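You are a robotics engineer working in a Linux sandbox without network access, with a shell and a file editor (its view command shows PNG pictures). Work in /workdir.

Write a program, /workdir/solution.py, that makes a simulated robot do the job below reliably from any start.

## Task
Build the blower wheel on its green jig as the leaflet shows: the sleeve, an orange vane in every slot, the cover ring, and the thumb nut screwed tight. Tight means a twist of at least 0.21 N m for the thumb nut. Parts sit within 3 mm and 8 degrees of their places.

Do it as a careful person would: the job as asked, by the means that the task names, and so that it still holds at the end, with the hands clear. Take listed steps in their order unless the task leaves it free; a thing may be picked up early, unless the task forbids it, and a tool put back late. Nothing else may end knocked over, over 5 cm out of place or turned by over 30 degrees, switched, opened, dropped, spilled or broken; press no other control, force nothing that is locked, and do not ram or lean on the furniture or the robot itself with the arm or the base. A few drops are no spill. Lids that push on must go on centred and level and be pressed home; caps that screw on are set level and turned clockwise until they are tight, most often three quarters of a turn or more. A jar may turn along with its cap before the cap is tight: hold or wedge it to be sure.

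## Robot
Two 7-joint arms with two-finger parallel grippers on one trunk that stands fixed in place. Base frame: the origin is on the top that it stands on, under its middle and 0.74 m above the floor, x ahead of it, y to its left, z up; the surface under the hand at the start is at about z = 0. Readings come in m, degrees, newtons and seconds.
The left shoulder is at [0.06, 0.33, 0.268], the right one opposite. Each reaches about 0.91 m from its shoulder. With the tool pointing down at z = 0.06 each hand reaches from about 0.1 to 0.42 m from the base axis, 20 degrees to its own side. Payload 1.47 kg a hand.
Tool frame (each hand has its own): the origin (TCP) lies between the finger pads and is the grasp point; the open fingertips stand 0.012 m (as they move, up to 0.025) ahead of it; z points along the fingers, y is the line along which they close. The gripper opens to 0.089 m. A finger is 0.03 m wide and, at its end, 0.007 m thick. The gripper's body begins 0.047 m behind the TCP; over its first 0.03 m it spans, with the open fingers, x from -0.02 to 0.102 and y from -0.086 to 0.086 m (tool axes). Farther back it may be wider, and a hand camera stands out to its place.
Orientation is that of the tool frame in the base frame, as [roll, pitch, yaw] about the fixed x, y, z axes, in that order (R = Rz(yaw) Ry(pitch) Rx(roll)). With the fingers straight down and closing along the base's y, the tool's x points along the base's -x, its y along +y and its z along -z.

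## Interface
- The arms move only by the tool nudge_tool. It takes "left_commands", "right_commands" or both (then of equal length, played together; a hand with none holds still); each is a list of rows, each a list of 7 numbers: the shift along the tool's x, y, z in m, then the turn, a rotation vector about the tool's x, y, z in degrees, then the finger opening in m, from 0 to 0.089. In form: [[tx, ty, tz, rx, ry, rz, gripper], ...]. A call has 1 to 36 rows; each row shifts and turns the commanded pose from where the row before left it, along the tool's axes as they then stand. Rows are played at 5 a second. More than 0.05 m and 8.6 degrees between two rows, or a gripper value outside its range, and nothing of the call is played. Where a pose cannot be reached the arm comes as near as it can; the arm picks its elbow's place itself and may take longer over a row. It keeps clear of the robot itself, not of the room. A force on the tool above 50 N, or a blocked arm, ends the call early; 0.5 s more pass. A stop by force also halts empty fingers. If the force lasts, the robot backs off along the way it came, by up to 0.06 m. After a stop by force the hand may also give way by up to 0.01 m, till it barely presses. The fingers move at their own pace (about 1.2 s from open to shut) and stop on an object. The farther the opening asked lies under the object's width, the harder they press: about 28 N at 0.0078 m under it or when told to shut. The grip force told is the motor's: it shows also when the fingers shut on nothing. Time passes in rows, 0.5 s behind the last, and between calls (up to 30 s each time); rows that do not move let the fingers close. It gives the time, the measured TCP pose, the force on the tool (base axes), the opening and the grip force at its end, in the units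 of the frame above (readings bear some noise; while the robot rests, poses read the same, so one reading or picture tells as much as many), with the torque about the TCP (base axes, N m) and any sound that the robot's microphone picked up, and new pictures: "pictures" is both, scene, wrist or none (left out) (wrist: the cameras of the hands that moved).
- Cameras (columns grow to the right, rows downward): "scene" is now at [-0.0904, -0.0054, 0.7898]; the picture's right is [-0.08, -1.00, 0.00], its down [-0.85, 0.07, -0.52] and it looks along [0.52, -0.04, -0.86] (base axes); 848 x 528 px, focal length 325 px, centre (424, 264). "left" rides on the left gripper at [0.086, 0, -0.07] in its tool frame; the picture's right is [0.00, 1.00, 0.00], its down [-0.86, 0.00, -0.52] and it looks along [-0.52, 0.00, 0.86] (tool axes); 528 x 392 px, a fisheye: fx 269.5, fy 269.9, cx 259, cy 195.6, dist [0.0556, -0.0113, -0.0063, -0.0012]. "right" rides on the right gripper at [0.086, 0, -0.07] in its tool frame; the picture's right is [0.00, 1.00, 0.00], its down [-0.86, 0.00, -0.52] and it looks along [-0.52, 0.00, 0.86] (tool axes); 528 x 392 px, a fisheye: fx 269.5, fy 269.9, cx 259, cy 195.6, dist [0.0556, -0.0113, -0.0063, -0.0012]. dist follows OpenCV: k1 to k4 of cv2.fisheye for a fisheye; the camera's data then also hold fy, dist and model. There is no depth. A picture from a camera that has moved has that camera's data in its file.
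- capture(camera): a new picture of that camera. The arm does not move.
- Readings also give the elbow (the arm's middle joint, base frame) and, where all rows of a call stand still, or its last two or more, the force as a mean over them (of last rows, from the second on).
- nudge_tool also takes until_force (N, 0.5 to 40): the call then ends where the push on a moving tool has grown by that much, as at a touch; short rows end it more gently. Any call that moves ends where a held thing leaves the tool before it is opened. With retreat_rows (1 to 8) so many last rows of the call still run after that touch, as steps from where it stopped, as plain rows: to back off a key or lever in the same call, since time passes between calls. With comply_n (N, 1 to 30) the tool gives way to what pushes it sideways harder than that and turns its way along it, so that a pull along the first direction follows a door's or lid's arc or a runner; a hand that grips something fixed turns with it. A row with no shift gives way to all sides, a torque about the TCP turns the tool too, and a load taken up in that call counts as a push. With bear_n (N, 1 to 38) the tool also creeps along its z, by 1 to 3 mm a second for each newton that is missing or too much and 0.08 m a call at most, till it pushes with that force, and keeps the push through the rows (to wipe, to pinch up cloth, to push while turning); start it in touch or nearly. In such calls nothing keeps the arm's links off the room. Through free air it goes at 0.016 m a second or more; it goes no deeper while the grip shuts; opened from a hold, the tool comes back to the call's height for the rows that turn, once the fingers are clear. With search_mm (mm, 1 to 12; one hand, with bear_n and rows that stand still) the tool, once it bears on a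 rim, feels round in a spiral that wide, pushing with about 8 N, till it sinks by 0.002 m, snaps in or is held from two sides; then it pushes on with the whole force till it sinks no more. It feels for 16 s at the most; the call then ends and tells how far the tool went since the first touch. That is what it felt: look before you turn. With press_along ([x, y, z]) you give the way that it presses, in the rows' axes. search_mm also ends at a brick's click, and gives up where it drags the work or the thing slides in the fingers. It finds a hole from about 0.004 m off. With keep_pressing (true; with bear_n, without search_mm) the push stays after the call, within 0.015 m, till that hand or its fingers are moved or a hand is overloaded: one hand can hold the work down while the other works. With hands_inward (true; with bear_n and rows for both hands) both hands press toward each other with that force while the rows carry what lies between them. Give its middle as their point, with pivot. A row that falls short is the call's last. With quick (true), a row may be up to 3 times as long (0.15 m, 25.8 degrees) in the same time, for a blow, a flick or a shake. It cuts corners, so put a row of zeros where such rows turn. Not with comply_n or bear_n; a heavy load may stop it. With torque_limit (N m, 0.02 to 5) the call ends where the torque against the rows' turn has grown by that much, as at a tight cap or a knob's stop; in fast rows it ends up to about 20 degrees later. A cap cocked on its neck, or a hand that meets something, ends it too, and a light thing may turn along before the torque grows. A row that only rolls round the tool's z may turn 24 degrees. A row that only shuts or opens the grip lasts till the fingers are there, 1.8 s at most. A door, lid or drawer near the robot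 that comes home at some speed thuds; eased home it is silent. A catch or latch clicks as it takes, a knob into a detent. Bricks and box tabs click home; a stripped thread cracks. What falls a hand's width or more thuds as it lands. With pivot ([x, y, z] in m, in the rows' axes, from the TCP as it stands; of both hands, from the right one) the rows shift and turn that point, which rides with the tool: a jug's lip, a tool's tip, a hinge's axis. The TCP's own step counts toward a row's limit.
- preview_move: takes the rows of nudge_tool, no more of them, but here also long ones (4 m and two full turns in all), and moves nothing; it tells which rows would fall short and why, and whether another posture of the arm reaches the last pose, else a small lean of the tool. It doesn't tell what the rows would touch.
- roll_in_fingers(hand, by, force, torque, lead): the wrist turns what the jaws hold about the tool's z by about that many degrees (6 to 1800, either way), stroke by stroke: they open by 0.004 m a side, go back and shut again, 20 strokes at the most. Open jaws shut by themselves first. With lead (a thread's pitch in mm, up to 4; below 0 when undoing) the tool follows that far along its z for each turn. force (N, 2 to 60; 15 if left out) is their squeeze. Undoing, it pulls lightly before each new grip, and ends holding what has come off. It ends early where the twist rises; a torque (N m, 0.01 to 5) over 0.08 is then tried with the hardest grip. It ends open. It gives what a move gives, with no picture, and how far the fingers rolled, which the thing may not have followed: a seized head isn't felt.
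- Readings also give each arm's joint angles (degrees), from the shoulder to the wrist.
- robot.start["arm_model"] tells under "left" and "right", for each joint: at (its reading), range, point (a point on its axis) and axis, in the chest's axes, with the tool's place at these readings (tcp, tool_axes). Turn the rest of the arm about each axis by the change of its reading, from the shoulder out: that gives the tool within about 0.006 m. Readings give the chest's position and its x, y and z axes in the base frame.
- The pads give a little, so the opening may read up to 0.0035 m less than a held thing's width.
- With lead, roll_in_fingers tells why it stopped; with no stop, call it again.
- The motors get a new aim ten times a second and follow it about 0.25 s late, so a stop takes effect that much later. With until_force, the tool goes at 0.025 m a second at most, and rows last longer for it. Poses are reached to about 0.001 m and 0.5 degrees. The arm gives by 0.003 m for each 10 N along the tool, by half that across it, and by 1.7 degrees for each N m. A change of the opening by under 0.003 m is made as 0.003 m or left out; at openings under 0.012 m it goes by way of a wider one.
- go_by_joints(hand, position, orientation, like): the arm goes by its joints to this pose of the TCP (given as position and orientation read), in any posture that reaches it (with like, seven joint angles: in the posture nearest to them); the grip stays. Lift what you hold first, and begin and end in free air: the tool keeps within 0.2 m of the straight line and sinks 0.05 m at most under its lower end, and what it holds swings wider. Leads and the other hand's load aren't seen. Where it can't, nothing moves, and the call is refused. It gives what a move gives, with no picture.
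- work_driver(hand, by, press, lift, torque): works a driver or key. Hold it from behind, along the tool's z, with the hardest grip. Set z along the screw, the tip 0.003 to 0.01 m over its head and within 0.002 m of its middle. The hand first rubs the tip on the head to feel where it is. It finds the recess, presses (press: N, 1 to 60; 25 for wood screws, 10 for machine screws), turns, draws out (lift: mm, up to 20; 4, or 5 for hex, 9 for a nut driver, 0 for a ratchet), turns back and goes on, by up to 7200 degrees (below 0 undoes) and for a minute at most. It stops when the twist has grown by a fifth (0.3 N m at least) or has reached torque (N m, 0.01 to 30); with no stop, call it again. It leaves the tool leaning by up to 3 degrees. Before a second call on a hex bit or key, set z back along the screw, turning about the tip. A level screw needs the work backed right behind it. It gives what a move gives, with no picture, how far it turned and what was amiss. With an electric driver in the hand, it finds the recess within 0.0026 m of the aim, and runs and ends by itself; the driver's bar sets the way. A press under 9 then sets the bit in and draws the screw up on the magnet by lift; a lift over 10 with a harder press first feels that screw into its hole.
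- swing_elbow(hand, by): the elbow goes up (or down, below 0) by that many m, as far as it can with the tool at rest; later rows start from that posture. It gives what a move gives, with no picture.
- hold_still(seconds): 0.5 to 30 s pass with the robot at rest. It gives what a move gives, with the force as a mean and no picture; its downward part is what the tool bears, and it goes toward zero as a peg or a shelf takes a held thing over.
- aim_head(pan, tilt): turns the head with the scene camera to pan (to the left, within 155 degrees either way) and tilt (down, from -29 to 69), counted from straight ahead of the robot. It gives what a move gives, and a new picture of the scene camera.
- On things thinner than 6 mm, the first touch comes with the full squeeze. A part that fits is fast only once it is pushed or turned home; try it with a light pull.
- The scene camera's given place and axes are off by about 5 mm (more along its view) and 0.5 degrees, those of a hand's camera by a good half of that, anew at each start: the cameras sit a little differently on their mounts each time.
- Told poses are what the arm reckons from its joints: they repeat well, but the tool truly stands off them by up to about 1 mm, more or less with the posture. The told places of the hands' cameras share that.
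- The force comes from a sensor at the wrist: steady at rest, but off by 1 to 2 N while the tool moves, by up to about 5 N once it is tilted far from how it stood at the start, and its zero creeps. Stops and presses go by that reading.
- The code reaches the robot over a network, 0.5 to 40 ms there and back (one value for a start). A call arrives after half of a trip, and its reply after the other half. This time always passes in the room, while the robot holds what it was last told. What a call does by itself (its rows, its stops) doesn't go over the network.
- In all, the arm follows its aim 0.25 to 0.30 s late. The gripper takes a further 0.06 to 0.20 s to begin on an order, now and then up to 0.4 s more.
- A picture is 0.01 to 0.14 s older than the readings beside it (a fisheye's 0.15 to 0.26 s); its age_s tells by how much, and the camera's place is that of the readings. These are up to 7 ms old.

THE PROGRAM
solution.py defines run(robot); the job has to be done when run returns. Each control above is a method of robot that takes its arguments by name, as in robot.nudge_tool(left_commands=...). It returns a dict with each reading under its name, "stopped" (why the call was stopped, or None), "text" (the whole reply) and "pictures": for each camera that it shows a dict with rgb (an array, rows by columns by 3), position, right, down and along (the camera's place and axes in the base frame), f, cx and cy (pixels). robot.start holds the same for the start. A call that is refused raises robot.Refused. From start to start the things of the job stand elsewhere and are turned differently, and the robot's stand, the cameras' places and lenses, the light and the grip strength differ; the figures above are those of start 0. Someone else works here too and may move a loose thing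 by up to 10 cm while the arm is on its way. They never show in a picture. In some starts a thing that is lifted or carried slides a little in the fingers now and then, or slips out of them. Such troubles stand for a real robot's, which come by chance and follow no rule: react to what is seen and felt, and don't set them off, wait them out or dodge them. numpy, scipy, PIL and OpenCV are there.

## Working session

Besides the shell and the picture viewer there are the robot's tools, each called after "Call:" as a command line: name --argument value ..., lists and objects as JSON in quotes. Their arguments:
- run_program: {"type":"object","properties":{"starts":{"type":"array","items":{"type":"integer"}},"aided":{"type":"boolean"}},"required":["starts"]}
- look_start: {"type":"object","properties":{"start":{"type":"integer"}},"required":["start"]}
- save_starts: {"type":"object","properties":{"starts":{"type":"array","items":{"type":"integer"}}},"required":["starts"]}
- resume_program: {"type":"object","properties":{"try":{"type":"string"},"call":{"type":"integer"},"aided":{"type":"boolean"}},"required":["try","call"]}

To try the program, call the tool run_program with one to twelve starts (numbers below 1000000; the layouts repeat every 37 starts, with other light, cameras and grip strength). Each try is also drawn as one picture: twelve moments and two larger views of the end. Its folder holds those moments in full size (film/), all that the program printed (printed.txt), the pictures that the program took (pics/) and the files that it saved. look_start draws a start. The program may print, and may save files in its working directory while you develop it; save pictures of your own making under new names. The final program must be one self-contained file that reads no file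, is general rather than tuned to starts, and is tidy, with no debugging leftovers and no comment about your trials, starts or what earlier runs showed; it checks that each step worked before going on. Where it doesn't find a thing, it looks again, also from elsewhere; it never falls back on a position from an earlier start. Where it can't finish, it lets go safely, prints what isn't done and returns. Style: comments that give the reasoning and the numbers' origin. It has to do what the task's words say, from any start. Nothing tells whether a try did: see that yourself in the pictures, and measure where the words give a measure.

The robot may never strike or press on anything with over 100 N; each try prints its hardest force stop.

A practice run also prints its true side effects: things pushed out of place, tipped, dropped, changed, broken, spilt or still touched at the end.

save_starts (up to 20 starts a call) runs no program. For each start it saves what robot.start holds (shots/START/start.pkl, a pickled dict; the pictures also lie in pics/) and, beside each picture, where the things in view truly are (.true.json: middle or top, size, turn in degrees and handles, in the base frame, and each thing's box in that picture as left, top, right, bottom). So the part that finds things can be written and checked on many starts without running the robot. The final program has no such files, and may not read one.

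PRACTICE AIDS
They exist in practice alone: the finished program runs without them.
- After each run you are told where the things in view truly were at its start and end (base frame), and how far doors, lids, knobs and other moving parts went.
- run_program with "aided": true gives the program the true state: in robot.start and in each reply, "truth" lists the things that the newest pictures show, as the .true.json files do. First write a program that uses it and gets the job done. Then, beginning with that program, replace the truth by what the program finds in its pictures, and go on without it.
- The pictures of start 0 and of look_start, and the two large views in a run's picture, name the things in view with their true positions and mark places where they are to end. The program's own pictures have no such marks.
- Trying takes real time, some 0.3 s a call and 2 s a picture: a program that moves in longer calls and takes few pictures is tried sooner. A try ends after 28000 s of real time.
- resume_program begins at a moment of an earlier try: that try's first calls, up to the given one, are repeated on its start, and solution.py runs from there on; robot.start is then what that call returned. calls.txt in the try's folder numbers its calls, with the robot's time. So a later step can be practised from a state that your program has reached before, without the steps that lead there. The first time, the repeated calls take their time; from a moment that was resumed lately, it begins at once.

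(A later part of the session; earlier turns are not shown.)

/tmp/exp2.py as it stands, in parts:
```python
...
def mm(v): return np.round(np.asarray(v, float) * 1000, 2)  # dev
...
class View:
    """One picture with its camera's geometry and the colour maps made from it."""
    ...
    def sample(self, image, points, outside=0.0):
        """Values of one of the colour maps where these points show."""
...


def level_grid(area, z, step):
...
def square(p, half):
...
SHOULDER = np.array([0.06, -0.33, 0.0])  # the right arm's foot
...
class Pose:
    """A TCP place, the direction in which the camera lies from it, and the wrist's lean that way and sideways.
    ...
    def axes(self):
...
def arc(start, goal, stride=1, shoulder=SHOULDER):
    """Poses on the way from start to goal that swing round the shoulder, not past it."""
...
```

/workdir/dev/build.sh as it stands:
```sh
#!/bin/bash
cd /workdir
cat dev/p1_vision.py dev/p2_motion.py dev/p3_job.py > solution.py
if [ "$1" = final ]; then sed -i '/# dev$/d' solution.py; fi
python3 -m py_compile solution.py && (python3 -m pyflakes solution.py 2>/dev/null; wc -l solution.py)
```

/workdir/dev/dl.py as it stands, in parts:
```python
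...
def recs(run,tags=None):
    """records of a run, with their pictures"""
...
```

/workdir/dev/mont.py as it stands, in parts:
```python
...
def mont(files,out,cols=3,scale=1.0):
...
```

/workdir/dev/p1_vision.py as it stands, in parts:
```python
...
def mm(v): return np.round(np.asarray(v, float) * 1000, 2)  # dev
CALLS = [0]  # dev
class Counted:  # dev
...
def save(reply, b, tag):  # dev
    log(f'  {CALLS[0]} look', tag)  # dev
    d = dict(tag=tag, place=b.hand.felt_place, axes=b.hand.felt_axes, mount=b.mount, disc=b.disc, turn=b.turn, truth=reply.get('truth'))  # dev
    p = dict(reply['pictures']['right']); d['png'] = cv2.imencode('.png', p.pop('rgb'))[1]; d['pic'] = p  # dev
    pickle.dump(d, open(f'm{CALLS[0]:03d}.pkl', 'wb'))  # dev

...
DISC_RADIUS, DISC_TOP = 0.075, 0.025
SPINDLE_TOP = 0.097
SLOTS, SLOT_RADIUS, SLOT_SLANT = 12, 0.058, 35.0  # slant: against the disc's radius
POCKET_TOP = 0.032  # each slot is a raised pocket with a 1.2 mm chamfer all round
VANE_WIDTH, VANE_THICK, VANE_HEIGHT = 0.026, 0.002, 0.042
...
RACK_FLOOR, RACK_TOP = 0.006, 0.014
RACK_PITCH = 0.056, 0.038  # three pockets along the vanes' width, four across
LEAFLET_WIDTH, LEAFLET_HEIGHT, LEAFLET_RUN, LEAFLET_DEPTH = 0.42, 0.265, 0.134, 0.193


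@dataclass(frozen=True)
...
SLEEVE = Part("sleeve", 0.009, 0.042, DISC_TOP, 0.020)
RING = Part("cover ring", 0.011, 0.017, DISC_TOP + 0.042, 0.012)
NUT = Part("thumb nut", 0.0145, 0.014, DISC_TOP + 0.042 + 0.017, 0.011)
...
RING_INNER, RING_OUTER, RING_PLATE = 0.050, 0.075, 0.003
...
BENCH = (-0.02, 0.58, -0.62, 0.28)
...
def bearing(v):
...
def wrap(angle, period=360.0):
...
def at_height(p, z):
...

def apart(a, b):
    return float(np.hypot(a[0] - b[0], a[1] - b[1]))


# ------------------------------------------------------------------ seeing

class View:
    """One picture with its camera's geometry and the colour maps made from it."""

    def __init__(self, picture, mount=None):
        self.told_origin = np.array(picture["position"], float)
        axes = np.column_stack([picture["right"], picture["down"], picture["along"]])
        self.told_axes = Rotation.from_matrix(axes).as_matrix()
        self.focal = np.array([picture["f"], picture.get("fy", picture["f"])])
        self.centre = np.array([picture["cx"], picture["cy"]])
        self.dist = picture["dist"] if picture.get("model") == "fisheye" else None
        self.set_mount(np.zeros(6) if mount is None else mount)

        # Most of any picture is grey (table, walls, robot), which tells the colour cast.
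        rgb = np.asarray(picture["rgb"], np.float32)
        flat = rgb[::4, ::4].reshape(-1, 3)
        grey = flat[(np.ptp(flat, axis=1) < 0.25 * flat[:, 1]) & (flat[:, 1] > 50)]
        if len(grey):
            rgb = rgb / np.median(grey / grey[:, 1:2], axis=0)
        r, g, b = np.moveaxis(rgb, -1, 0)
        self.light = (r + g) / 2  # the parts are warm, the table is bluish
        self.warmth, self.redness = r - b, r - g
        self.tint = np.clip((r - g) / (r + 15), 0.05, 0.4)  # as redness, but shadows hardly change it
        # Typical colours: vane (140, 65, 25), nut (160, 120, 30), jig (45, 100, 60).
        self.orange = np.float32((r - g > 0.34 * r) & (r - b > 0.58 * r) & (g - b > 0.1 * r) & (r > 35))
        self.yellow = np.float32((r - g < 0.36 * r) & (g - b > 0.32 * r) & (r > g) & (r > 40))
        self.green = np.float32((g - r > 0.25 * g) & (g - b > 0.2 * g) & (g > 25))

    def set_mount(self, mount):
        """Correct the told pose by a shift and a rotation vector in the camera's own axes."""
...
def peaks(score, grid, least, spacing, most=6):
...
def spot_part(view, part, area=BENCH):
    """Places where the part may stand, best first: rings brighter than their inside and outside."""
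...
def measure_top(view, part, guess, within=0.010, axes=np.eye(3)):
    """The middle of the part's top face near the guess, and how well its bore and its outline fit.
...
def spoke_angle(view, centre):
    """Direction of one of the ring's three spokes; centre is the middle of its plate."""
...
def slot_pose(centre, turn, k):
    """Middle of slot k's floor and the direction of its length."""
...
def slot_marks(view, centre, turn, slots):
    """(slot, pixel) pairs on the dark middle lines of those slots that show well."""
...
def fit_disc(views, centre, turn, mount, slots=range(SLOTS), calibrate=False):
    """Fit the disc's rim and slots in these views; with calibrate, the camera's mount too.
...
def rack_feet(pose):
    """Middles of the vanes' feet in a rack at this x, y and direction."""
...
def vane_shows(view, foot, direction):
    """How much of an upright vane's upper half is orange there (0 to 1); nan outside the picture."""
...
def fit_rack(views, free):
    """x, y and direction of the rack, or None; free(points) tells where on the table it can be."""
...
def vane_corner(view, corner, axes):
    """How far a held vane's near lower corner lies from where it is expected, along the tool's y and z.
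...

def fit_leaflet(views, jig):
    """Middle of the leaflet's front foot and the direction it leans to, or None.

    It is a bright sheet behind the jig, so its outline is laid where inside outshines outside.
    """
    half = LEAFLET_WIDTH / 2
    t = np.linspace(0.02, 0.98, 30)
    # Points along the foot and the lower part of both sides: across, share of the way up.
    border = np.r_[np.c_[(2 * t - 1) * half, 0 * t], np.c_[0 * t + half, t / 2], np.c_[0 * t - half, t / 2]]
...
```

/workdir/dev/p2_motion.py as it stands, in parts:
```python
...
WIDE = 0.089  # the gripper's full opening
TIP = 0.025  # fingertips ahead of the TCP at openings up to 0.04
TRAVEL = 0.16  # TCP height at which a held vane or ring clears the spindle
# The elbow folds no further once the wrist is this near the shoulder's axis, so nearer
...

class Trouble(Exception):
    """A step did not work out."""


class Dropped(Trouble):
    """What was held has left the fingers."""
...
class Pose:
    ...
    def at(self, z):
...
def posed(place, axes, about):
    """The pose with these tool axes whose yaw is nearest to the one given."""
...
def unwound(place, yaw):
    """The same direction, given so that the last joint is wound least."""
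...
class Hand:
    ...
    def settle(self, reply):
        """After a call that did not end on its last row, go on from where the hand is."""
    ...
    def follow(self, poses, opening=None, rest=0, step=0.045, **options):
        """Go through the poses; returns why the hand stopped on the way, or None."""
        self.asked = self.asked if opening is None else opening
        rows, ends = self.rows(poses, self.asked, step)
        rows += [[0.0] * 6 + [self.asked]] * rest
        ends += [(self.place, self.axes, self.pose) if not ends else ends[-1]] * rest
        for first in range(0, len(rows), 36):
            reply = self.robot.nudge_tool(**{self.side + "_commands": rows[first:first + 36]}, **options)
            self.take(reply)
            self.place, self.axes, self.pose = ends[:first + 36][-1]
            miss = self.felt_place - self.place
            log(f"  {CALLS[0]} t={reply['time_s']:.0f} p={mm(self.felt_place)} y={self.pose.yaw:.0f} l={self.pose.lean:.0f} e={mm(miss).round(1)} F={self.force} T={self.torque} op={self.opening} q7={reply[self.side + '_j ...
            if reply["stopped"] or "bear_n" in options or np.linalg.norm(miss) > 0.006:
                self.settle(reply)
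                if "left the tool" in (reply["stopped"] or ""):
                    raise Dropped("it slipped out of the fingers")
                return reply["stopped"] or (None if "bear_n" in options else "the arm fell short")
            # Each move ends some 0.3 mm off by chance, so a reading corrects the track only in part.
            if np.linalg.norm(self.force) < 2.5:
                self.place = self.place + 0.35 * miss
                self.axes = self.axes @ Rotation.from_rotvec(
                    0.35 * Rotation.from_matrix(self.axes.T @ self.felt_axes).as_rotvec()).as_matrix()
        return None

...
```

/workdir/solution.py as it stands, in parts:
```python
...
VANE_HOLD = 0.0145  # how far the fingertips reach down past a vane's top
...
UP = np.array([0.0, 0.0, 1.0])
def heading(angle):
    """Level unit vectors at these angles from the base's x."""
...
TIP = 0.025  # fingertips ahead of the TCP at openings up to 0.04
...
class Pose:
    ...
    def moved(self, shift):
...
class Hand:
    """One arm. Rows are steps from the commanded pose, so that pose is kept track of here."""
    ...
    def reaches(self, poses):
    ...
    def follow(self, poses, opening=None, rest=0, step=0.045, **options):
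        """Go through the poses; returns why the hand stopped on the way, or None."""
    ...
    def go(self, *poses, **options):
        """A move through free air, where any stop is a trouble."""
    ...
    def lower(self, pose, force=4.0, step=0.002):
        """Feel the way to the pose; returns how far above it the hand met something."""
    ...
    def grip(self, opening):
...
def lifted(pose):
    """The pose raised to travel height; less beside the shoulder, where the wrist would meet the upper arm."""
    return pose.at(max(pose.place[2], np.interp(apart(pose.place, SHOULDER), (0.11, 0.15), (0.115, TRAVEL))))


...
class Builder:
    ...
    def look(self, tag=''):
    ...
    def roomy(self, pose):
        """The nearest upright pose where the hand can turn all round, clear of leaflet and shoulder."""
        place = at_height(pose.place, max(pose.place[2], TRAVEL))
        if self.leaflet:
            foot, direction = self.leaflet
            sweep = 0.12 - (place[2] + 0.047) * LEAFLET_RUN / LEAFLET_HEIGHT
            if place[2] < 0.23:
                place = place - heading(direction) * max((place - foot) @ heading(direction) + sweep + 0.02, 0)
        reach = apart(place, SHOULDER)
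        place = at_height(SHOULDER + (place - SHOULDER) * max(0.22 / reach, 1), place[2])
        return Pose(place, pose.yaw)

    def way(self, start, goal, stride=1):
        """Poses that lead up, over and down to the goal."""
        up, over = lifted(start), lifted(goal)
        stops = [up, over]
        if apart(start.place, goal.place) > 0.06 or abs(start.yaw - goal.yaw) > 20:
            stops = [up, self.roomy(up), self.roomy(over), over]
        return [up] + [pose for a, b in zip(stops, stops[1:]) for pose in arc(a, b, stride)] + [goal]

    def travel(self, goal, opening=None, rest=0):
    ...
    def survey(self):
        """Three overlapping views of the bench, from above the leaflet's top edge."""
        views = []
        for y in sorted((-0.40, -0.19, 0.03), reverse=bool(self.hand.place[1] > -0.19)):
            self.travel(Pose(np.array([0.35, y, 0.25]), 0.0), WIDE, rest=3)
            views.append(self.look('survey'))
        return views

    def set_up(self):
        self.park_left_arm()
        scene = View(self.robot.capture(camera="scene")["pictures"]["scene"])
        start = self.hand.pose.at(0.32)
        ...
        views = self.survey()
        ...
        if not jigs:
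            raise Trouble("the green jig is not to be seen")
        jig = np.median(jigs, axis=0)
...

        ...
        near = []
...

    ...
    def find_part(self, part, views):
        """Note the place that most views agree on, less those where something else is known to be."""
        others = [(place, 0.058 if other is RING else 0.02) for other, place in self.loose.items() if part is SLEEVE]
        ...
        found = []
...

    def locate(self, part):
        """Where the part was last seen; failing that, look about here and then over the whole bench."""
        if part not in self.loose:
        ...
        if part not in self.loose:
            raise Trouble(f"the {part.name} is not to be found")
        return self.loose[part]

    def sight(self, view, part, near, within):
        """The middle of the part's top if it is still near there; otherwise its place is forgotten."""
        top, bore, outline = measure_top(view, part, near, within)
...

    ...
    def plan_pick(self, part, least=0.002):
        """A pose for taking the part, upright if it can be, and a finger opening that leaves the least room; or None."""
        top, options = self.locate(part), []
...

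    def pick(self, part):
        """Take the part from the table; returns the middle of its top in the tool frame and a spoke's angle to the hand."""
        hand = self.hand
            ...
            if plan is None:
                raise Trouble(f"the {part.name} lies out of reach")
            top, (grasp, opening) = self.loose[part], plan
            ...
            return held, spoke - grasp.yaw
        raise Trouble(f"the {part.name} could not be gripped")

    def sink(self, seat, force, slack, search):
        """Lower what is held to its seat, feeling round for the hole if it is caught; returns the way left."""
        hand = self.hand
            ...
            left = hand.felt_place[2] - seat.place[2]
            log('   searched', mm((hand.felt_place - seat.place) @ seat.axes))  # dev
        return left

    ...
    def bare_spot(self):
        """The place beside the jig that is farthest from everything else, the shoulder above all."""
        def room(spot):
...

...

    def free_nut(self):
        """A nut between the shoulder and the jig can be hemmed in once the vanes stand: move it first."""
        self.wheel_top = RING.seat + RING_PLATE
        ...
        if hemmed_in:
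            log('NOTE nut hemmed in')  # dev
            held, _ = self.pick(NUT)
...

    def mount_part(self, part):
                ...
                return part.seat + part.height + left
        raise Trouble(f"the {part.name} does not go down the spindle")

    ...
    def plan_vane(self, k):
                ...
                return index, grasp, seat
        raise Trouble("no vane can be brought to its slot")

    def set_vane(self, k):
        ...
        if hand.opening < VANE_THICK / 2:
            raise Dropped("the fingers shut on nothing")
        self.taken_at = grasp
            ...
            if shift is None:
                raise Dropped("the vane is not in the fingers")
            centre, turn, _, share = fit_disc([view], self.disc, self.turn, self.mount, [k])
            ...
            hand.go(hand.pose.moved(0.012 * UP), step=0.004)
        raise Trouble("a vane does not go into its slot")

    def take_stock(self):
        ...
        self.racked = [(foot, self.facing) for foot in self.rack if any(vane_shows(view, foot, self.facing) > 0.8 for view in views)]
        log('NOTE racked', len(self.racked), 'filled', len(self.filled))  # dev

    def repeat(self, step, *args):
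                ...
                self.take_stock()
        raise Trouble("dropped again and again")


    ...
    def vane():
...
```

```bash
cd /workdir; ./dev/build.sh; cat > /tmp/ik.py <<'E'
import sys; sys.path.insert(0,'/workdir/dev')
from dl import *
S=pickle.load(open('/workdir/shots/0/start.pkl','rb'))
def fk(side,q):
    m=S['arm_model'][side]; R=np.eye(3); t=np.zeros(3); pts=[]
    for a,p,d in zip(m['axis'],m['point'],np.radians(np.array(q)-m['at'])):
        a=np.array(a)/np.linalg.norm(a); r=Rotation.from_rotvec(a*d).as_matrix(); p=np.array(p)
        pts.append(R@p+t+[0,0,0.268]); t=t+R@(p-r@p); R=R@r
    return R@np.array(m['tcp'])+t+[0,0,0.268], R@np.array(m['tool_axes']).T, pts
def ik(side,pose,q0,w=0.0005):
    def f(q):
        p,A,_=fk(side,q); return np.r_[p-pose.place,0.2*Rotation.from_matrix(A.T@pose.axes).as_rotvec(),w*np.radians(q[2])]
    r=least_squares(f,q0); return r.x,np.linalg.norm(r.fun[:6])
if __name__=='__main__':
  for yaw0 in (0,-180):
    q=np.array([20,0,0,80,0,80,yaw0+20.])
    P=np.array([0.30,-0.02,0.21]); sg=-1 if yaw0==0 else 1
    way=[Pose(np.array([0.30,0.2,0.3]),yaw0)]
    way+=arc(way[0],Pose(P,yaw0,0,90*sg),2,SHOULDER*[1,-1,1])
    for p in way: q,e=ik('left',p,q)
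    print(yaw0,q.round(),e,mm(fk('left',q)[2][3]),mm(fk('left',q)[2][4]),way[-1].axes[:,2])
    for l in (30,60,90):
        q,e=ik('left',Pose(P,yaw0,l,90*sg),q)
    print('   ',q.round(),e,Pose(P,yaw0,l,90*sg).axes.round(2).T.tolist())
E
python3 /tmp/ik.py; sed -n '125,137p' runs/017_start9/calls.txt | cut -c1-120
```

```text
1040 solution.py
0 [ 26.  -5.  -0. 161. 114.  80. -69.] 1.3986011006451316e-06 [ 86.   317.37 564.28] [272.37 226.82 280.81] [ 0. -1.  0.]
    [ 26.  -5.  -0. 161. 114.  80.  21.] 2.3034371913550786e-11 [[0.0, 0.0, -1.0], [1.0, 0.0, 0.0], [0.0, -1.0, 0.0]]
-180 [  26.   -5.    0.  161.  114.   80. -249.] 1.4004628584929386e-06 [ 85.92 317.41 564.29] [272.32 226.82 280.84] [ 0. -1. -0.]
    [  26.   -5.   -0.  161.  114.   80. -339.] 2.2372360366994232e-11 [[-0.0, 0.0, -1.0], [1.0, 0.0, -0.0], [0.0, -1.0, 0.0]]
125 211.8 s nudge_tool
126 215.2 s nudge_tool
127 217.2 s nudge_tool
128 218.7 s nudge_tool
129 220.1 s nudge_tool
130 222.2 s nudge_tool
131 225.3 s nudge_tool
132 225.3 s capture
133 228.5 s nudge_tool
134 228.5 s capture
135 231.7 s nudge_tool
136 231.7 s capture
137 231.7 s preview_move
```

```bash
cd /workdir; ./dev/build.sh; cat > /tmp/e3.py <<'E'


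def run(robot):
    b=Builder(robot); hand=b.hand; left=Hand(robot,'left')
    b.disc=np.array([0.225,-0.175,0.025]); b.leaflet=(np.array([0.43,-0.168,0]),0.)
    def truth(tag):
        b.look(tag); r=robot.capture(camera='scene')
        v=[(t['centre'],t['yaw'],t['tilt']) for t in r['truth'] if 'vane' in t['name'] and (t['tilt']>3 or t['centre'][2]>0.06)]
        print(tag,v,mm(hand.felt_place),hand.opening,hand.force,'L',mm(left.felt_place),left.opening,left.force)
    c=np.array([0.371,-0.22,0.0]); yaw=-169+90   # long axis
    g=Pose(c+heading(yaw)*0.016+TIP*UP,yaw)
    b.travel(g.moved(0.02*UP),0.038,rest=2)
    l=hand.lower(g.moved(-0.004*UP),force=3,step=0.001)
    hand.go(hand.pose.moved(0.0004*UP))
    hand.grip(0.0)
    hand.go(hand.pose.moved(0.01*UP),step=0.004)
    V=np.array([0.32,-0.06,0.21])   # the vane's middle
    X=np.array([1.,0,0])
    show=Pose(V-0.016*X+0.0237*UP,180.)
    b.travel(show,rest=2); truth('show'); print(hand.reply['right_joint angles'])
    vise=Pose(V+0.018*X,0.,0,-90); zL=vise.axes[:,2]; vise=vise.moved(-0.015*zL)
    back=vise.moved(-0.07*zL)
    mid=Pose(np.array([0.30,0.20,0.30]),0.)
    way=arc(left.pose,mid,1,left.shoulder)+arc(mid,back,1,left.shoulder)
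    print(left.follow(way,0.014),left.reply['left_joint angles'],left.reply['left_elbow'])
    print(left.reaches([vise]),left.text[:300])
    print(left.follow([vise],step=0.005,until_force=5)); truth('vise')
    left.grip(0.0); truth('both')
    hand.grip(0.045); hand.go(hand.pose.moved(0.05*UP)); truth('released')
    up=Pose(vise.place,0.,90.,-90.)
    print(left.follow([up]),left.reply['left_joint angles']); 
    top=V+0.018*X+0.039*UP
    g=Pose(top+(TIP-VANE_HOLD)*UP,90.)
    hand.go(*arc(hand.pose,g.moved(0.03*UP)),opening=0.024,rest=2); truth('above'); print(hand.reply['right_joint angles'])
    print(hand.reaches([g]),hand.text[:300])
    print(hand.follow([g],step=0.004,until_force=4)); hand.grip(0.0); truth('regrip')
    left.grip(0.02); left.go(up.moved(-0.08*zL)); truth('done')
    print(hand.felt_place+0.0315*hand.felt_axes[:,2])
E
cat /tmp/e3.py >> solution.py
```

```text
1040 solution.py
```

Call:
resume_program --try "017_start9" --call 134 --aided true

```text
start 9: the program ran to its end; ended at 281 s after 35 calls; force stops 0; side effects: bw vane10 is still touched; picture: runs/022_start9/film.png
truly, at the start (base frame, m): orange vane middle [0.184, -0.313, 0.027], turned 0.0 degrees; orange vane middle [0.184, -0.351, 0.027], turned 0.0 degrees; orange vane middle [0.184, -0.389, 0.027], turned 0.0 degrees; orange vane middle [0.184, -0.427, 0.027], turned 0.0 degrees; orange vane middle [0.24, -0.313, 0.027], turned 0.0 degrees; orange vane middle [0.24, -0.351, 0.027], turned 0.0 degrees; orange vane middle [0.24, -0.389, 0.027], turned 0.0 degrees; orange vane middle [0.24, -0.427, 0.027], turned 0.0 degrees; orange vane middle [0.296, -0.313, 0.027], turned 0.0 degrees; orange vane middle [0.296, -0.351, 0.027], turned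 0.0 degrees; orange vane middle [0.296, -0.389, 0.027], turned 0.0 degrees; orange vane middle [0.296, -0.427, 0.027], turned 0.0 degrees; spacer sleeve middle [0.381, -0.421, 0.021], turned 21.0 degrees; cover ring middle [0.281, 0.044, 0.009], turned -137.0 degrees; thumb nut middle [0.114, -0.222, 0.007], turned -53.0 degrees; leaflet middle [0.523, -0.168, 0.133], turned -89.0 degrees
truly, at the end (base frame, m): orange vane middle [0.184, -0.313, 0.027], turned 0.0 degrees; orange vane middle [0.184, -0.351, 0.027], turned 0.0 degrees; orange vane middle [0.184, -0.389, 0.027], turned 0.0 degrees; orange vane middle [0.184, -0.427, 0.027], turned 0.0 degrees; orange vane middle [0.226, -0.233, 0.046], turned -55.0 degrees; orange vane middle [0.254, -0.225, 0.046], turned -25.0 degrees; orange vane middle [0.276, -0.204, 0.046], turned 5.0 degrees; orange vane middle [0.284, -0.175, 0.046], turned 35.0 degrees; orange vane middle [0.276, -0.146, 0.046], turned 65.0 degrees; orange vane middle [0.337, -0.059, 0.228], turned 90.0 degrees; orange vane middle [0.296, -0.389, 0.027], turned 0.0 degrees; orange vane middle [0.296, -0.427, 0.027], turned 0.0 degrees; spacer sleeve middle [0.225, -0.175, 0.046], turned 78.0 degrees; cover ring middle [0.281, 0.044, 0.009], turned -137.0 degrees; thumb nut middle [0.139, -0.027, 0.007], turned -24.0 degrees; small black dome nut middle [0.405, 0.19, 0.012], turned -82.0 degrees
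show [([0.319, -0.059, 0.21], 90.0, 90)] [303.7 -59.6 233.2] 0.0259 [-0.6 -0.1  0.2] L [249.9 450.5 339.5] 0.0889 [-0.3 -0.4 -0.1]
[126.2, -52.4, -60.0, 132.9, -43.7, 83.0, -93.4]
None [29.2, -1.4, -15.9, 157.5, 102.1, 84.2, -67.0] [0.1051, 0.321, 0.562]
True every row is in reach
None
vise [([0.319, -0.059, 0.21], 90.0, 90)] [303.7 -59.6 233.2] 0.0259 [-0.6 -0.1  0.2] L [337.4 -45.2 209.2] 0.014 [-0.4 -0.1 -0.6]
both [([0.319, -0.059, 0.21], 90.0, 90)] [303.7 -59.6 233.2] 0.0259 [-0.6 -0.1  0.2] L [337.3 -45.2 209.3] 0.0022 [-0.4  0.1  0.2]
released [([0.319, -0.059, 0.21], 90.0, 90)] [303.9 -59.6 283.5] 0.0457 [-0.1 -0.1 -0.1] L [337.3 -45.2 209.3] 0.0022 [-0.4  0.1  0.2]
None [33.4, 2.7, -6.2, 152.6, 115.2, 79.2, 22.2]
above [([0.338, -0.059, 0.228], 90.0, 0)] [337.8 -59.6 288.9] 0.0245 [-0.1 -0.3 -0.2] L [338.3 -44.9 209.5] 0.0022 [-0.4 -0.3 -0.3]
[109.4, -32.1, -52.3, 123.2, -25.3, 79.2, -23.3]
True every row is in reach
None
regrip [([0.338, -0.059, 0.228], 90.0, 0)] [337.8 -60.1 258.9] 0.0022 [ 1.3 -0.3  0. ] L [338.3 -44.9 209.5] 0.0022 [-0.4 -0.3 -0.3]
done [([0.337, -0.059, 0.228], 90.0, 0)] [337.8 -60.1 258.9] 0.0022 [ 1.3 -0.3  0. ] L [338.2  34.9 210.8] 0.0202 [-0.2 -0.5 -0.5]
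[ 0.3379 -0.06    0.2274]
```

View /workdir/runs/022_start9/film.png

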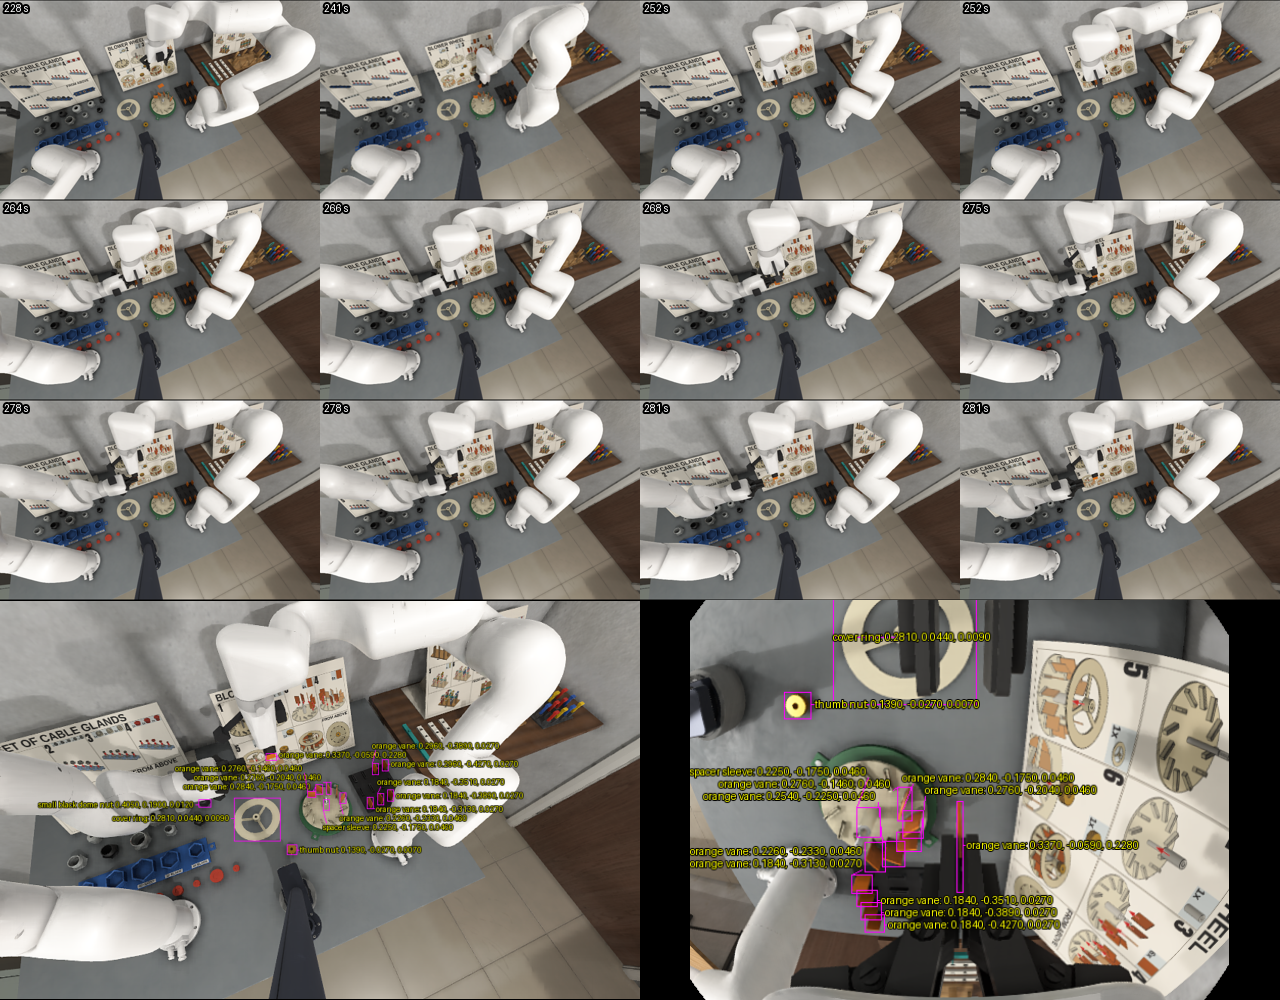

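```bash
cd /workdir; for s in 9 16 21; do echo == $s; grep -n -B4 -m1 -E "NOTE (it slipped|the vane is not|the fingers)" runs/017_start$s/log.txt | cut -c1-230; done; python3 dev/crop.py 017_start16 survey 0,528,0,392 3 0.9 100 130; python3 - <<'E'
import json
t=json.load(open('/workdir/shots/16/pics/000_scene.true.json')) if 0 else None
import glob
f=glob.glob('/workdir/shots/16/**/*scene.true.json',recursive=True)[0]
t=json.load(open(f)); t=t if isinstance(t,list) else t.get('things',t)
print(t[0]); print([x['name'] for x in t])
E
```

```text
== 9
154-  127 t=217 p=[ 295.4 -352.1   58. ] y=-0 l=0 e=[-0.2 -0.4 -0.5] F=[ 0.  -0.2  0.1] T=[0.04 0.   0.01] op=0.0241 q7=39.1 
155-  128 t=219 p=[ 295.4 -351.6   57.9] y=-0 l=0 e=[-0.1  0.2 -0.4] F=[0.1 1.8 0.1] T=[0.14 0.   0.03] op=0.0022 q7=38.9 
156-  129 t=220 p=[ 296.2 -351.8   70.8] y=-0 l=0 e=[ 0.6 -0.1  0.3] F=[-0.5 -0.4  0.3] T=[ 0.06 -0.06  0.  ] op=0.0022 q7=38.1 
157-  130 t=222 p=[ 305.2 -260.4  159.5] y=95 l=0 e=[  51.3 -135.4   54. ] F=[-0.4 -0.4 -0.1] T=[ 0.05 -0.06 -0.01] op=0.0 q7=16.0 stopped in row 9 (right hand): the held thing left the tool; the commanded pose is now the measured
158:NOTE it slipped out of the fingers (2,)
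== 16
134-  109 t=195 p=[ 290.8 -427.9   57.7] y=0 l=0 e=[-0.1 -0.3 -0.8] F=[-0.4  0.   0.1] T=[ 0.   -0.06  0.  ] op=0.0241 q7=10.4 
135-  110 t=197 p=[ 290.8 -427.7   57.6] y=0 l=0 e=[-0.1  0.  -0.6] F=[-0.5  0.6 -0.2] T=[ 0.02 -0.04  0.01] op=0.002 q7=10.8 
136-  111 t=198 p=[ 290.6 -427.6   70.7] y=0 l=0 e=[-0.3 -0.   0.2] F=[-0.2  0.3 -0.4] T=[-0.04 -0.02 -0.01] op=0.002 q7=10.0 
137-  112 t=199 p=[ 294.  -422.4  159.5] y=95 l=0 e=[ -11.2 -297.7   54. ] F=[-0.6  0.1 -0.4] T=[ 0.   -0.09  0.01] op=0.0 q7=7.2 stopped in row 4 (right hand): the held thing left the tool; the commanded pose is now the measured 
138:NOTE it slipped out of the fingers (2,)
== 21
286-   sight thumb nut [ 420.08 -417.21   14.  ] [-0.2  -0.23  0.  ] 0.98 1.0
287-  231 t=402 p=[ 420.  -417.3   27.4] y=-15 l=0 e=[-0.1 -0.1 -0.2] F=[-0.3  0.3  0. ] T=[-0.08 -0.01  0.  ] op=0.0282 q7=49.1 
288-  232 t=403 p=[ 419.8 -417.1   37.4] y=-15 l=0 e=[-0.3  0.1 -0.6] F=[-0.1  0.4 -0.9] T=[-0.07 -0.01  0.  ] op=0.0282 q7=48.3 
289-  233 t=405 p=[ 385.8 -412.6  159.8] y=36 l=0 e=[ 110.6 -237.6   31.4] F=[ 0.   0.2 -0.3] T=[-0.04  0.    0.01] op=0.0 q7=42.1 stopped in row 5 (right hand): the held thing left the tool; the commanded pose is now the measured
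290:NOTE it slipped out of the fingers (Part(name='thumb nut', radius=0.0145, height=0.014, seat=0.084, hold=0.011),)
3
{'name': 'orange vane', 'centre': [0.234, -0.313, 0.027], 'size': [0.026, 0.002, 0.042], 'yaw': 0.0, 'tilt': 0, 'foot_top_z': [0.006, 0.048], 'box': [412, 225, 420, 241]}
['orange vane', 'orange vane', 'orange vane', 'orange vane', 'orange vane', 'orange vane', 'orange vane', 'orange vane', 'orange vane', 'orange vane', 'orange vane', 'orange vane', 'spacer sleeve', 'cover ring', 'thumb nut', 'leaflet']
```

View /tmp/m.png

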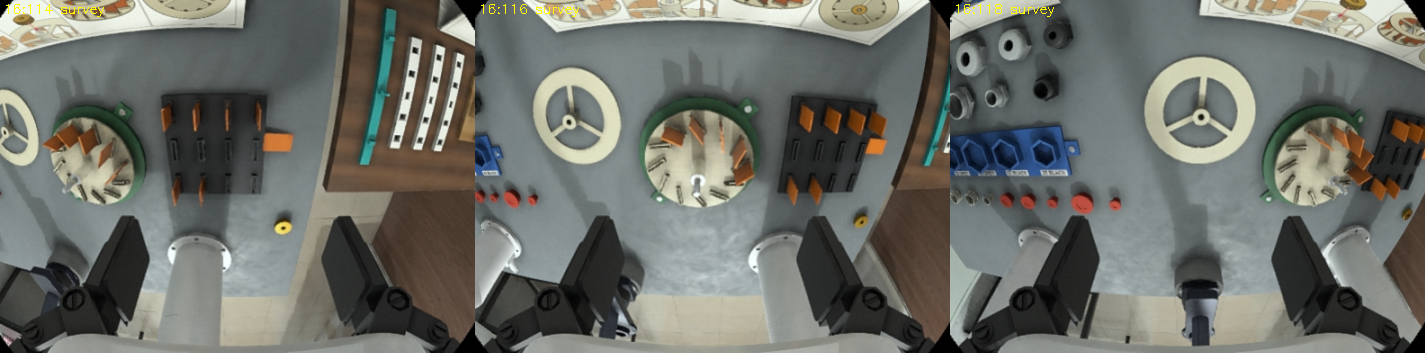

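```bash
cd /workdir; grep -m3 -E "^(rack|disc)" runs/017_start16/log.txt; cat > /tmp/tv.py <<'E'
import sys; sys.path.insert(0,'/workdir/dev')
from dl import *
R=[d for d in recs('017_start16','survey') if d['n']>100]
ims=[]
for d,c,z in ((R[0],(0.291,-0.371),0.006),(R[0],(0.291,-0.371),0.014),(R[1],R[1]['disc'],0.004)):
    v=View(d['pic'],d['mount']); g=level_grid(square(c,0.12),z,0.0005)
    im=np.dstack([v.sample(np.float32(d['pic']['rgb'][...,k]),g) for k in (2,1,0)])
    im=np.uint8(255*(im/255)**0.55)[::-1,::-1].copy()
    for k in range(0,480,20):
        cv2.line(im,(k,0),(k,8 if k%100!=40 else 16),(0,255,255)); cv2.line(im,(0,k),(8 if k%100!=40 else 16,k),(0,255,255))
    ims.append(im)
mont(ims,'/tmp/m.png',3)
E
python3 /tmp/tv.py
```

```text
disc [ 276.07 -174.91   25.  ] -0.1118383593176737 [-1.1   1.31  1.7 ] [-0.1612 -0.0581 -0.0347] 0.7142857142857143
rack [ 290.91 -370.59] 0.005815354326004448 12
```

View /tmp/m.png

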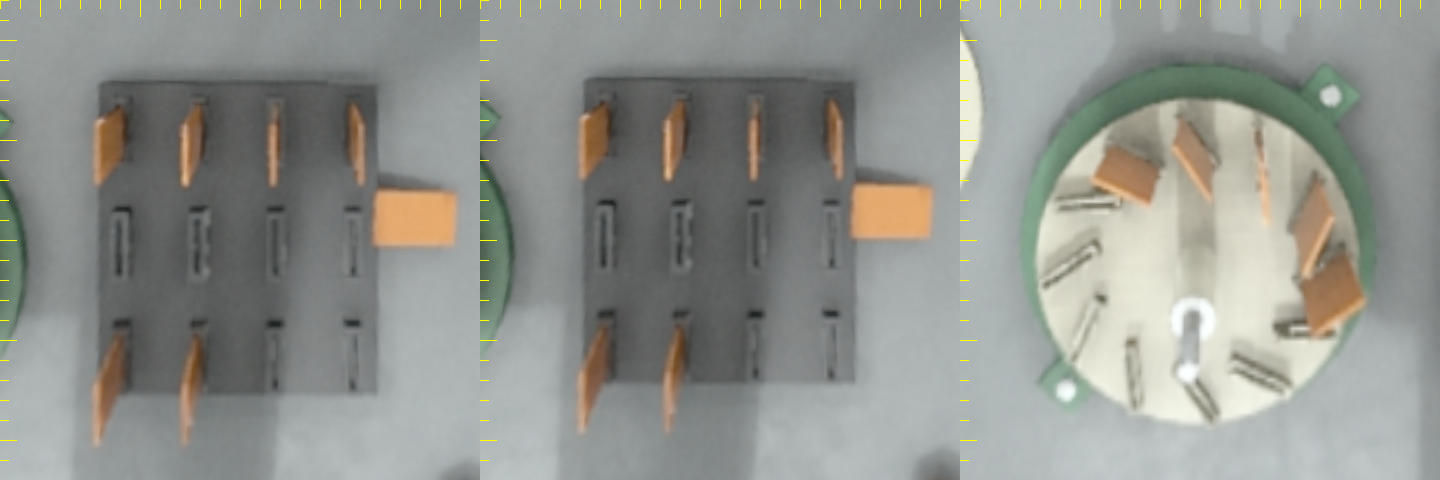

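```bash
cd /workdir; grep -h "^leaflet" runs/01[37]_start*/log.txt | tr -d '[]' | awk '{printf "%.3f/%.0f ",$2,$4}'; echo; for s in 15 19 17; do echo == $s; grep -E "rolled|^time|stopp" runs/017_start$s/log.txt | tail -7 | cut -c1-200 | grep rolled; done; tail -22 runs/017_start15/log.txt | cut -c1-220 | grep -v -E "^(left_|chest|head)" | tail -14; grep -E "sight thumb" runs/017_start21/log.txt | tail -4; python3 dev/crop.py 017_start21 hover,down 164,354,130,290 5 1.5 225 260
```

```text
0.471/-1 0.472/-0 0.477/2 0.418/-4 0.416/5 0.422/-0 0.460/6 0.423/-1 0.470/1 0.425/1 0.474/-3 0.472/-0 0.457/9 0.463/-1 0.463/-2 0.483/-0 0.466/-1 0.420/-3 0.464/-0 0.432/-8 0.470/1 0.426/1 
== 15
   rolled None 900.0 left -0.5 -157.5 173.6
   rolled None 854.0 left -6.5 -50.79999999999998 79.9
   rolled None 830.0 left -9.6 -160.5 175.1
   rolled the twist at the wrist rose to the torque asked for 645.0 left -13.8 -25.30000000000001 56.5
fingers rolled: 645.0
== 19
   rolled None 1100.0 left 4.3 -143.40000000000003 171.1
   rolled None 900.0 left 1.0 -144.2 171.3
   rolled the twist at the wrist rose to the torque asked for 575.0 left -3.4 -4.100000000000016 47.9
fingers rolled: 575.0
== 17
   rolled None 1100.0 left 4.1 -164.8 171.7
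   rolled None 900.0 left 1.5 -165.1 170.2
   rolled the twist at the wrist rose to the torque asked for 140.0 left 0.7 -118.50000000000003 129.9
fingers rolled: 140.0
right_position: [0.275, -0.1248, 0.0992]
right_orientation: [179.9, 0.0, -25.3]
right_wrist_force: [0.7, 0.1, -0.3]
right_mean force: [0.63, 0.01, -0.34]
right_ft_torque: [-0.01, 0.1, 0.02]
right_opening: 0.0436
right_grip_force: 0.1
right_joint angles: [17.2, -23.6, 28.8, 161.0, 16.9, 41.3, 56.5]
right_elbow: [-0.019, -0.3279, 0.5549]
fingers rolled: 645.0
strokes: 6
stopped: the twist at the wrist rose to the torque asked for
  253 t=752 p=[ 274.9 -124.4  200.1] y=-25 l=-0 e=[-0.1  0.4  0.1] F=[ 0.6  0.  -0.6] T=[0.01 0.09 0.02] op=0.0436 q7=55.6 
  254 look end
   sight thumb nut [ 399.44 -438.58   14.  ] [ 1.72 -0.3   0.  ] 0.15 0.68
   sight thumb nut [ 399.62 -438.15   14.  ] [ 1.32 -0.65  0.  ] 0.17 0.73
   sight thumb nut [ 399.59 -438.05   14.  ] [ 1.53 -0.85  0.  ] 0.17 0.7
   sight thumb nut [ 399.64 -438.31   14.  ] [ 1.74 -0.98  0.  ] 0.13 0.7
4
```

View /tmp/m.png

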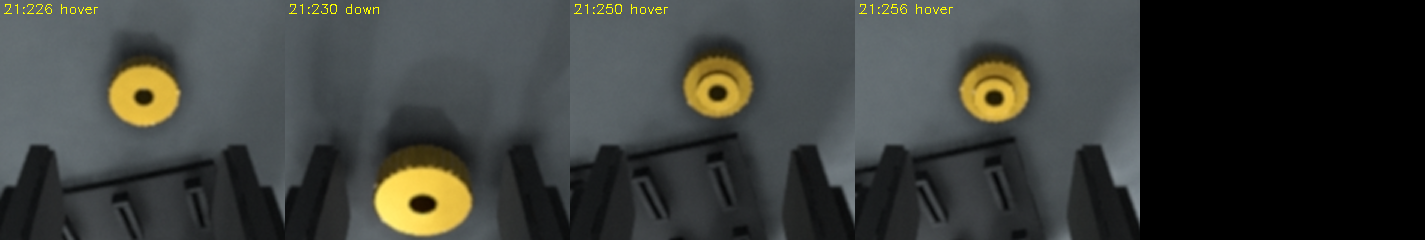

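```bash
cd /workdir; cp dev/p3_job.py dev/p3_job_v2.py; cp dev/p1_vision.py dev/p1_v2.py; python3 - <<'E'
import re
p='dev/p1_vision.py'; s=open(p).read()
s=s.replace('''RACK_PITCH = 0.056, 0.038  # three pockets along the vanes' width, four across
''','''RACK_PITCH = 0.056, 0.038  # three pockets along the vanes' width, four across
RACK_PLATE = 0.156, 0.139
POCKET = 0.031, 0.007  # outside length and width, in the rack and on the disc
''')
s=s.replace('''def apart(a, b):
    return float(np.hypot(a[0] - b[0], a[1] - b[1]))
''','''def apart(a, b):
    return float(np.hypot(a[0] - b[0], a[1] - b[1]))


@dataclass(frozen=True)
class Box:
    """A thing's middle, its axes as columns and its half sizes along them."""
    middle: np.ndarray
    axes: np.ndarray
    half: np.ndarray

    def miss(self, origin, rays):
        """By how much rays of sight pass the box's outline; below 0 they go through it."""
        normals = np.cross(rays[:, None], self.axes.T)
        normals /= np.linalg.norm(normals, axis=-1, keepdims=True) + 1e-9
        return (abs(normals @ (self.middle - origin)) - abs(normals @ self.axes) @ self.half).max(1)

    def face(self, axis, side):
        """Points spread evenly over one face."""
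        steps = [[side] if k == axis else np.linspace(-0.93, 0.93, 14) for k in range(3)]
        return self.middle + (np.array(list(product(*steps))) * self.half) @ self.axes.T


def standing(foot, direction, size=(VANE_WIDTH, VANE_THICK, VANE_HEIGHT)):
    axes = np.column_stack([heading(direction), heading(direction + 90), UP])
    return Box(foot + size[2] / 2 * UP, axes, np.array(size) / 2)


def lying(middle, direction, size=(VANE_WIDTH, VANE_THICK, VANE_HEIGHT)):
    """A box whose third axis lies level in this direction."""
    return Box(middle, np.column_stack([heading(direction + 90), UP, heading(direction)]), np.array(size) / 2)
''')
s=s.replace('''def fit_leaflet(views, jig):''','''def stray_orange(view, vanes):
    """The picture's orange in two maps: what these vanes do not account for, and what they do."""
    rows, columns = np.nonzero(view.orange)
    rays = view.rays(np.c_[columns, rows])
    known = np.zeros_like(view.orange)
    known[rows, columns] = np.any([vane.miss(view.origin, rays) < 0.0018 for vane in vanes], axis=0)
    return view.orange - known, known


def spot_stray_vane(views, vanes, free):
    """Places with a patch of orange that is none of these vanes; free(points) tells where it can be."""
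    grid = level_grid(BENCH, 0.015, 0.003)
    score = sum(cv2.blur(view.sample(stray_orange(view, vanes)[0], grid), (7, 7)) for view in views)
    return [place for _, place in peaks(score * free(grid), grid, 0.15, 0.05)]


def fit_stray_vane(views, vanes, near):
    """The vane whose outline fits the stray orange near this place in all views, or None."""
    outlines = []
    for view in views:
        stray, known = stray_orange(view, vanes)
        stray = cv2.morphologyEx(np.uint8(stray), cv2.MORPH_OPEN, np.ones((2, 2)))
        border = stray - cv2.erode(stray, cv2.getStructuringElement(cv2.MORPH_CROSS, (3, 3)))
        rows, columns = np.nonzero(border * (cv2.dilate(known, np.ones((5, 5))) == 0))
        rays = view.rays(np.c_[columns, rows] - 0.5)  # the even kernel has moved the patch by half a pixel
        outlines.append(rays[np.linalg.norm(np.cross(rays, near - view.origin), axis=1) < 0.05])
    if sum(map(len, outlines)) < 40:
        return None

    def placed(start, x):
        return replace(start, middle=x[:3], axes=Rotation.from_rotvec(x[3:]).as_matrix() @ start.axes)

    def misses(box):
        # A patch's last pixels lie some 0.3 mm inside the true outline.
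        return np.concatenate([box.miss(view.origin, rays) + 0.0003 for view, rays in zip(views, outlines)])

    def fit(start, slack):
        def costs(x):
            # Where something hides a part of the vane, the patch ends inside the outline.
            off = misses(placed(start, x)) / slack
            return np.sign(off) * np.sqrt(np.log1p(off ** 2) * np.where(off > 0, 1.0, 0.4))

        result = least_squares(costs, np.r_[start.middle, 0, 0, 0], x_scale=[0.002] * 3 + [0.1] * 3, max_nfev=15)
        return result.cost, placed(start, result.x)

    # The middle is first taken where the patches' middle rays pass nearest to each other.
    means = [(view.origin, rays.mean(0) / np.linalg.norm(rays.mean(0))) for view, rays in zip(views, outlines) if len(rays)]
    middle = least_squares(lambda p: np.r_[np.ravel([np.cross(ray, p - origin) for origin, ray in means]), 0.05 * (p - near)], near).x
    starts = [placed(box, np.r_[middle, tilt @ box.axes.T]) for box in (lying(middle, a) for a in range(0, 180, 30))
              for tilt in 0.8 * np.array([[0, 0, 0], [1, 0, 0], [-1, 0, 0], [0, 0, 1], [0, 0, -1]])]
    rough = sorted((fit(start, 0.003) for start in starts), key=lambda result: result[0])[:6]
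    box = min((fit(box, 0.0006) for _, box in rough), key=lambda result: result[0])[1]
    on_outline = (abs(misses(box)) < 0.001).mean()
    orange = max(view.sample(view.orange, box.face(1, 0)).mean() for view in views)
    log('NOTE fit', mm(box.middle), 'len', box.axes[:, 2].round(2), 'n', box.axes[:, 1].round(2), round(on_outline, 2), round(orange, 2), list(map(len, outlines)))  # dev
    return box if on_outline > 0.45 and orange > 0.5 else None


def fit_leaflet(views, jig):''')
open(p,'w').write(s)

p='dev/p2_motion.py'; s=open(p).read()
s=s.replace("TRAVEL = 0.16  # TCP height at which a held vane or ring clears the spindle","TRAVEL = 0.165  # TCP height at which a held vane or ring clears the spindle")
s=s.replace('''        for first in range(0, len(rows), 36):
''','''        if DROP['armed'] and len(rows) > 8:  # dev
            DROP['armed'] = False; k = min(int(DROP['rng'].choice([0, 1, 1, 2, 2, 3, 4, 5, 6, 7, 8, 10])), len(rows) - 3)  # dev
            rows = [r[:6] + [self.opening + 0.012 if i >= k else r[6]] for i, r in enumerate(rows[:k + 3])]  # dev
            self.settle(self.robot.nudge_tool(right_commands=rows)); self.asked = rows[-1][6]; log('NOTE dev drop', k, mm(self.place))  # dev
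            raise Dropped('dev')  # dev
        for first in range(0, len(rows), 36):
''')
s=s.replace('''class Trouble(Exception):''','''DROP = dict(armed=False, plan={}, rng=None)  # dev
class Trouble(Exception):''')
open(p,'w').write(s)
E
cat > dev/p3_job.py <<'E'


# ------------------------------------------------------------------ keeping clear

# A finger's thickness at several places along the tool's z; the last ones are its links.
FINGER = np.array([(0.007, TIP), (0.010, 0.005), (0.018, -0.020), (0.034, -0.036), (0.042, -0.050)])


def hand_outline(opening, step=0.015):
    """Points on the gripper in its tool frame: fingers, their links, palm, camera and wrist."""
    across = np.arange(-0.015, 0.0151, step)
    profile = np.r_[[(0.0, TIP)], FINGER]
    profile = [p for a, b in zip(profile, profile[1:]) for p in np.linspace(a, b, int(np.linalg.norm(b - a) / step) + 2)]
    points = [(x, side * (opening / 2 + y), z) for x in across for side in (-1, 1) for y, z in profile]
    points += [(x, y, z) for x in np.arange(0.102, -0.02, -step) for y in across * 5 / 3 for z in (-0.047, -0.09)]
    points += [(*(0.055 * heading(a)[:2]), z) for a in range(0, 360, 30) for z in (-0.08, -0.14, -0.20, -0.27)]
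    return np.array(points)


def lifted(pose):
    """The pose raised to travel height; less beside the shoulder, where the wrist would meet the upper arm."""
    return pose.at(max(pose.place[2], np.interp(apart(pose.place, SHOULDER), (0.11, 0.15), (0.115, TRAVEL))))


def leaflet_gap(points, leaflet):
    foot, direction = leaflet
    back, left = (points - foot) @ heading(direction), (points - foot) @ heading(direction + 90)
    front = (points[..., 2] * LEAFLET_RUN - back * LEAFLET_HEIGHT) / np.hypot(LEAFLET_RUN, LEAFLET_HEIGHT)
    # The next kit's leaflet goes on where this one ends on the left.
    return np.max([front, -left - LEAFLET_WIDTH / 2, points[..., 2] - LEAFLET_HEIGHT], axis=0)


class Relief:
    """A height map round one place, fine enough to fit fingertips in between things."""
    STEP, REACH = 0.001, 0.18

    def __init__(self, place, posts, boxes, views):
        grid = level_grid(square(place, self.REACH), 0.0, self.STEP)
        self.corner = grid[0, 0, :2]
        # The jig's lugs are known only by their colour.
        height = 0.006 * np.median([view.sample(view.green, grid + 0.006 * UP) for view in views], axis=0).round()
        for middle, radius, top in posts:
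            height = np.maximum(height, top * (np.linalg.norm(grid[..., :2] - middle[:2], axis=-1) < radius))
        for box in boxes:
            inside = (abs((grid - box.middle) @ box.axes[:, :2]) < box.half[:2]).all(-1)
            height = np.maximum(height, (box.middle[2] + box.half[2]) * inside)
        self.maps = {spare: cv2.dilate(np.float32(height), cv2.getStructuringElement(cv2.MORPH_ELLIPSE, (2 * spare + 1,) * 2))
                     for spare in (0, 2, 4)}

    def sunk(self, points, spare=0):
        """How deep the lowest of the points lies in things that are made wider by so many mm."""
        cells = np.clip(np.rint((points[..., :2] - self.corner) / self.STEP).astype(int), 0, min(self.maps[0].shape) - 1)
        return (self.maps[spare][cells[..., 0], cells[..., 1]] - points[..., 2]).max(-1)


def pad_contact(box, axis, pose):
    """Area of the smaller of the two patches where the pads would meet the box's faces across this axis."""
    shares = []
    for side in (-1, 1):
        x, _, z = ((box.face(axis, side) - pose.place) @ pose.axes).T
        shares.append(((abs(x) < 0.015) & (z < TIP)).mean())
    return min(shares) * 4 * box.half.prod() / box.half[axis]


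# ------------------------------------------------------------------ the job

LEFT_REST = Pose(np.array([0.25, 0.45, 0.34]), 0.0)  # off the bench, on the left arm's own side
LEFT_ENTRY = Pose(np.array([0.30, 0.20, 0.30]), 0.0)


class Builder:
    def __init__(self, robot):
        self.robot = robot
        self.hand, self.left = Hand(robot, "right"), Hand(robot, "left")
        self.mount = np.zeros(6)
        self.disc = self.leaflet = self.rack = None
        self.turn = 0.0
        self.loose = {}  # part: middle of its top, where it was last seen
        self.racked = []  # middles of the feet of the vanes in the rack
        self.filled = []  # numbers of the slots that hold a vane
        self.mounted = []
        self.wheel_top = POCKET_TOP  # height of the wheel's rim so far
        self.taken_at = None  # the grasp at which the held thing stood
        self.lost_at = None  # where the hand was when it last lost something

    # ---- looking and getting about

    def look(self, tag=''):
        reply = self.robot.capture(camera="right")
        save(reply, self, tag)  # dev
        return View(reply["pictures"]["right"], self.mount)

    def fixtures(self, skip=None):
        """The round things on the bench, as upright cylinders: (middle, radius, height)."""
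        posts = [(SHOULDER, 0.063, 0.015), (SHOULDER, 0.05, 0.4), (np.zeros(3), 0.045, 0.8),
                 (self.disc, 0.086, 0.012), (self.disc, DISC_RADIUS, DISC_TOP), (self.disc, SLEEVE.radius, SPINDLE_TOP)]
        for part, place in self.loose.items():
            if part is not skip:
                posts += [(place, part.radius, part.height)] + [(place, RING_OUTER, RING_PLATE)] * (part is RING)
        return posts

    def posts(self, skip=None):
        """All that stands on the bench, the rack and the wheel roughly taken as cylinders too."""
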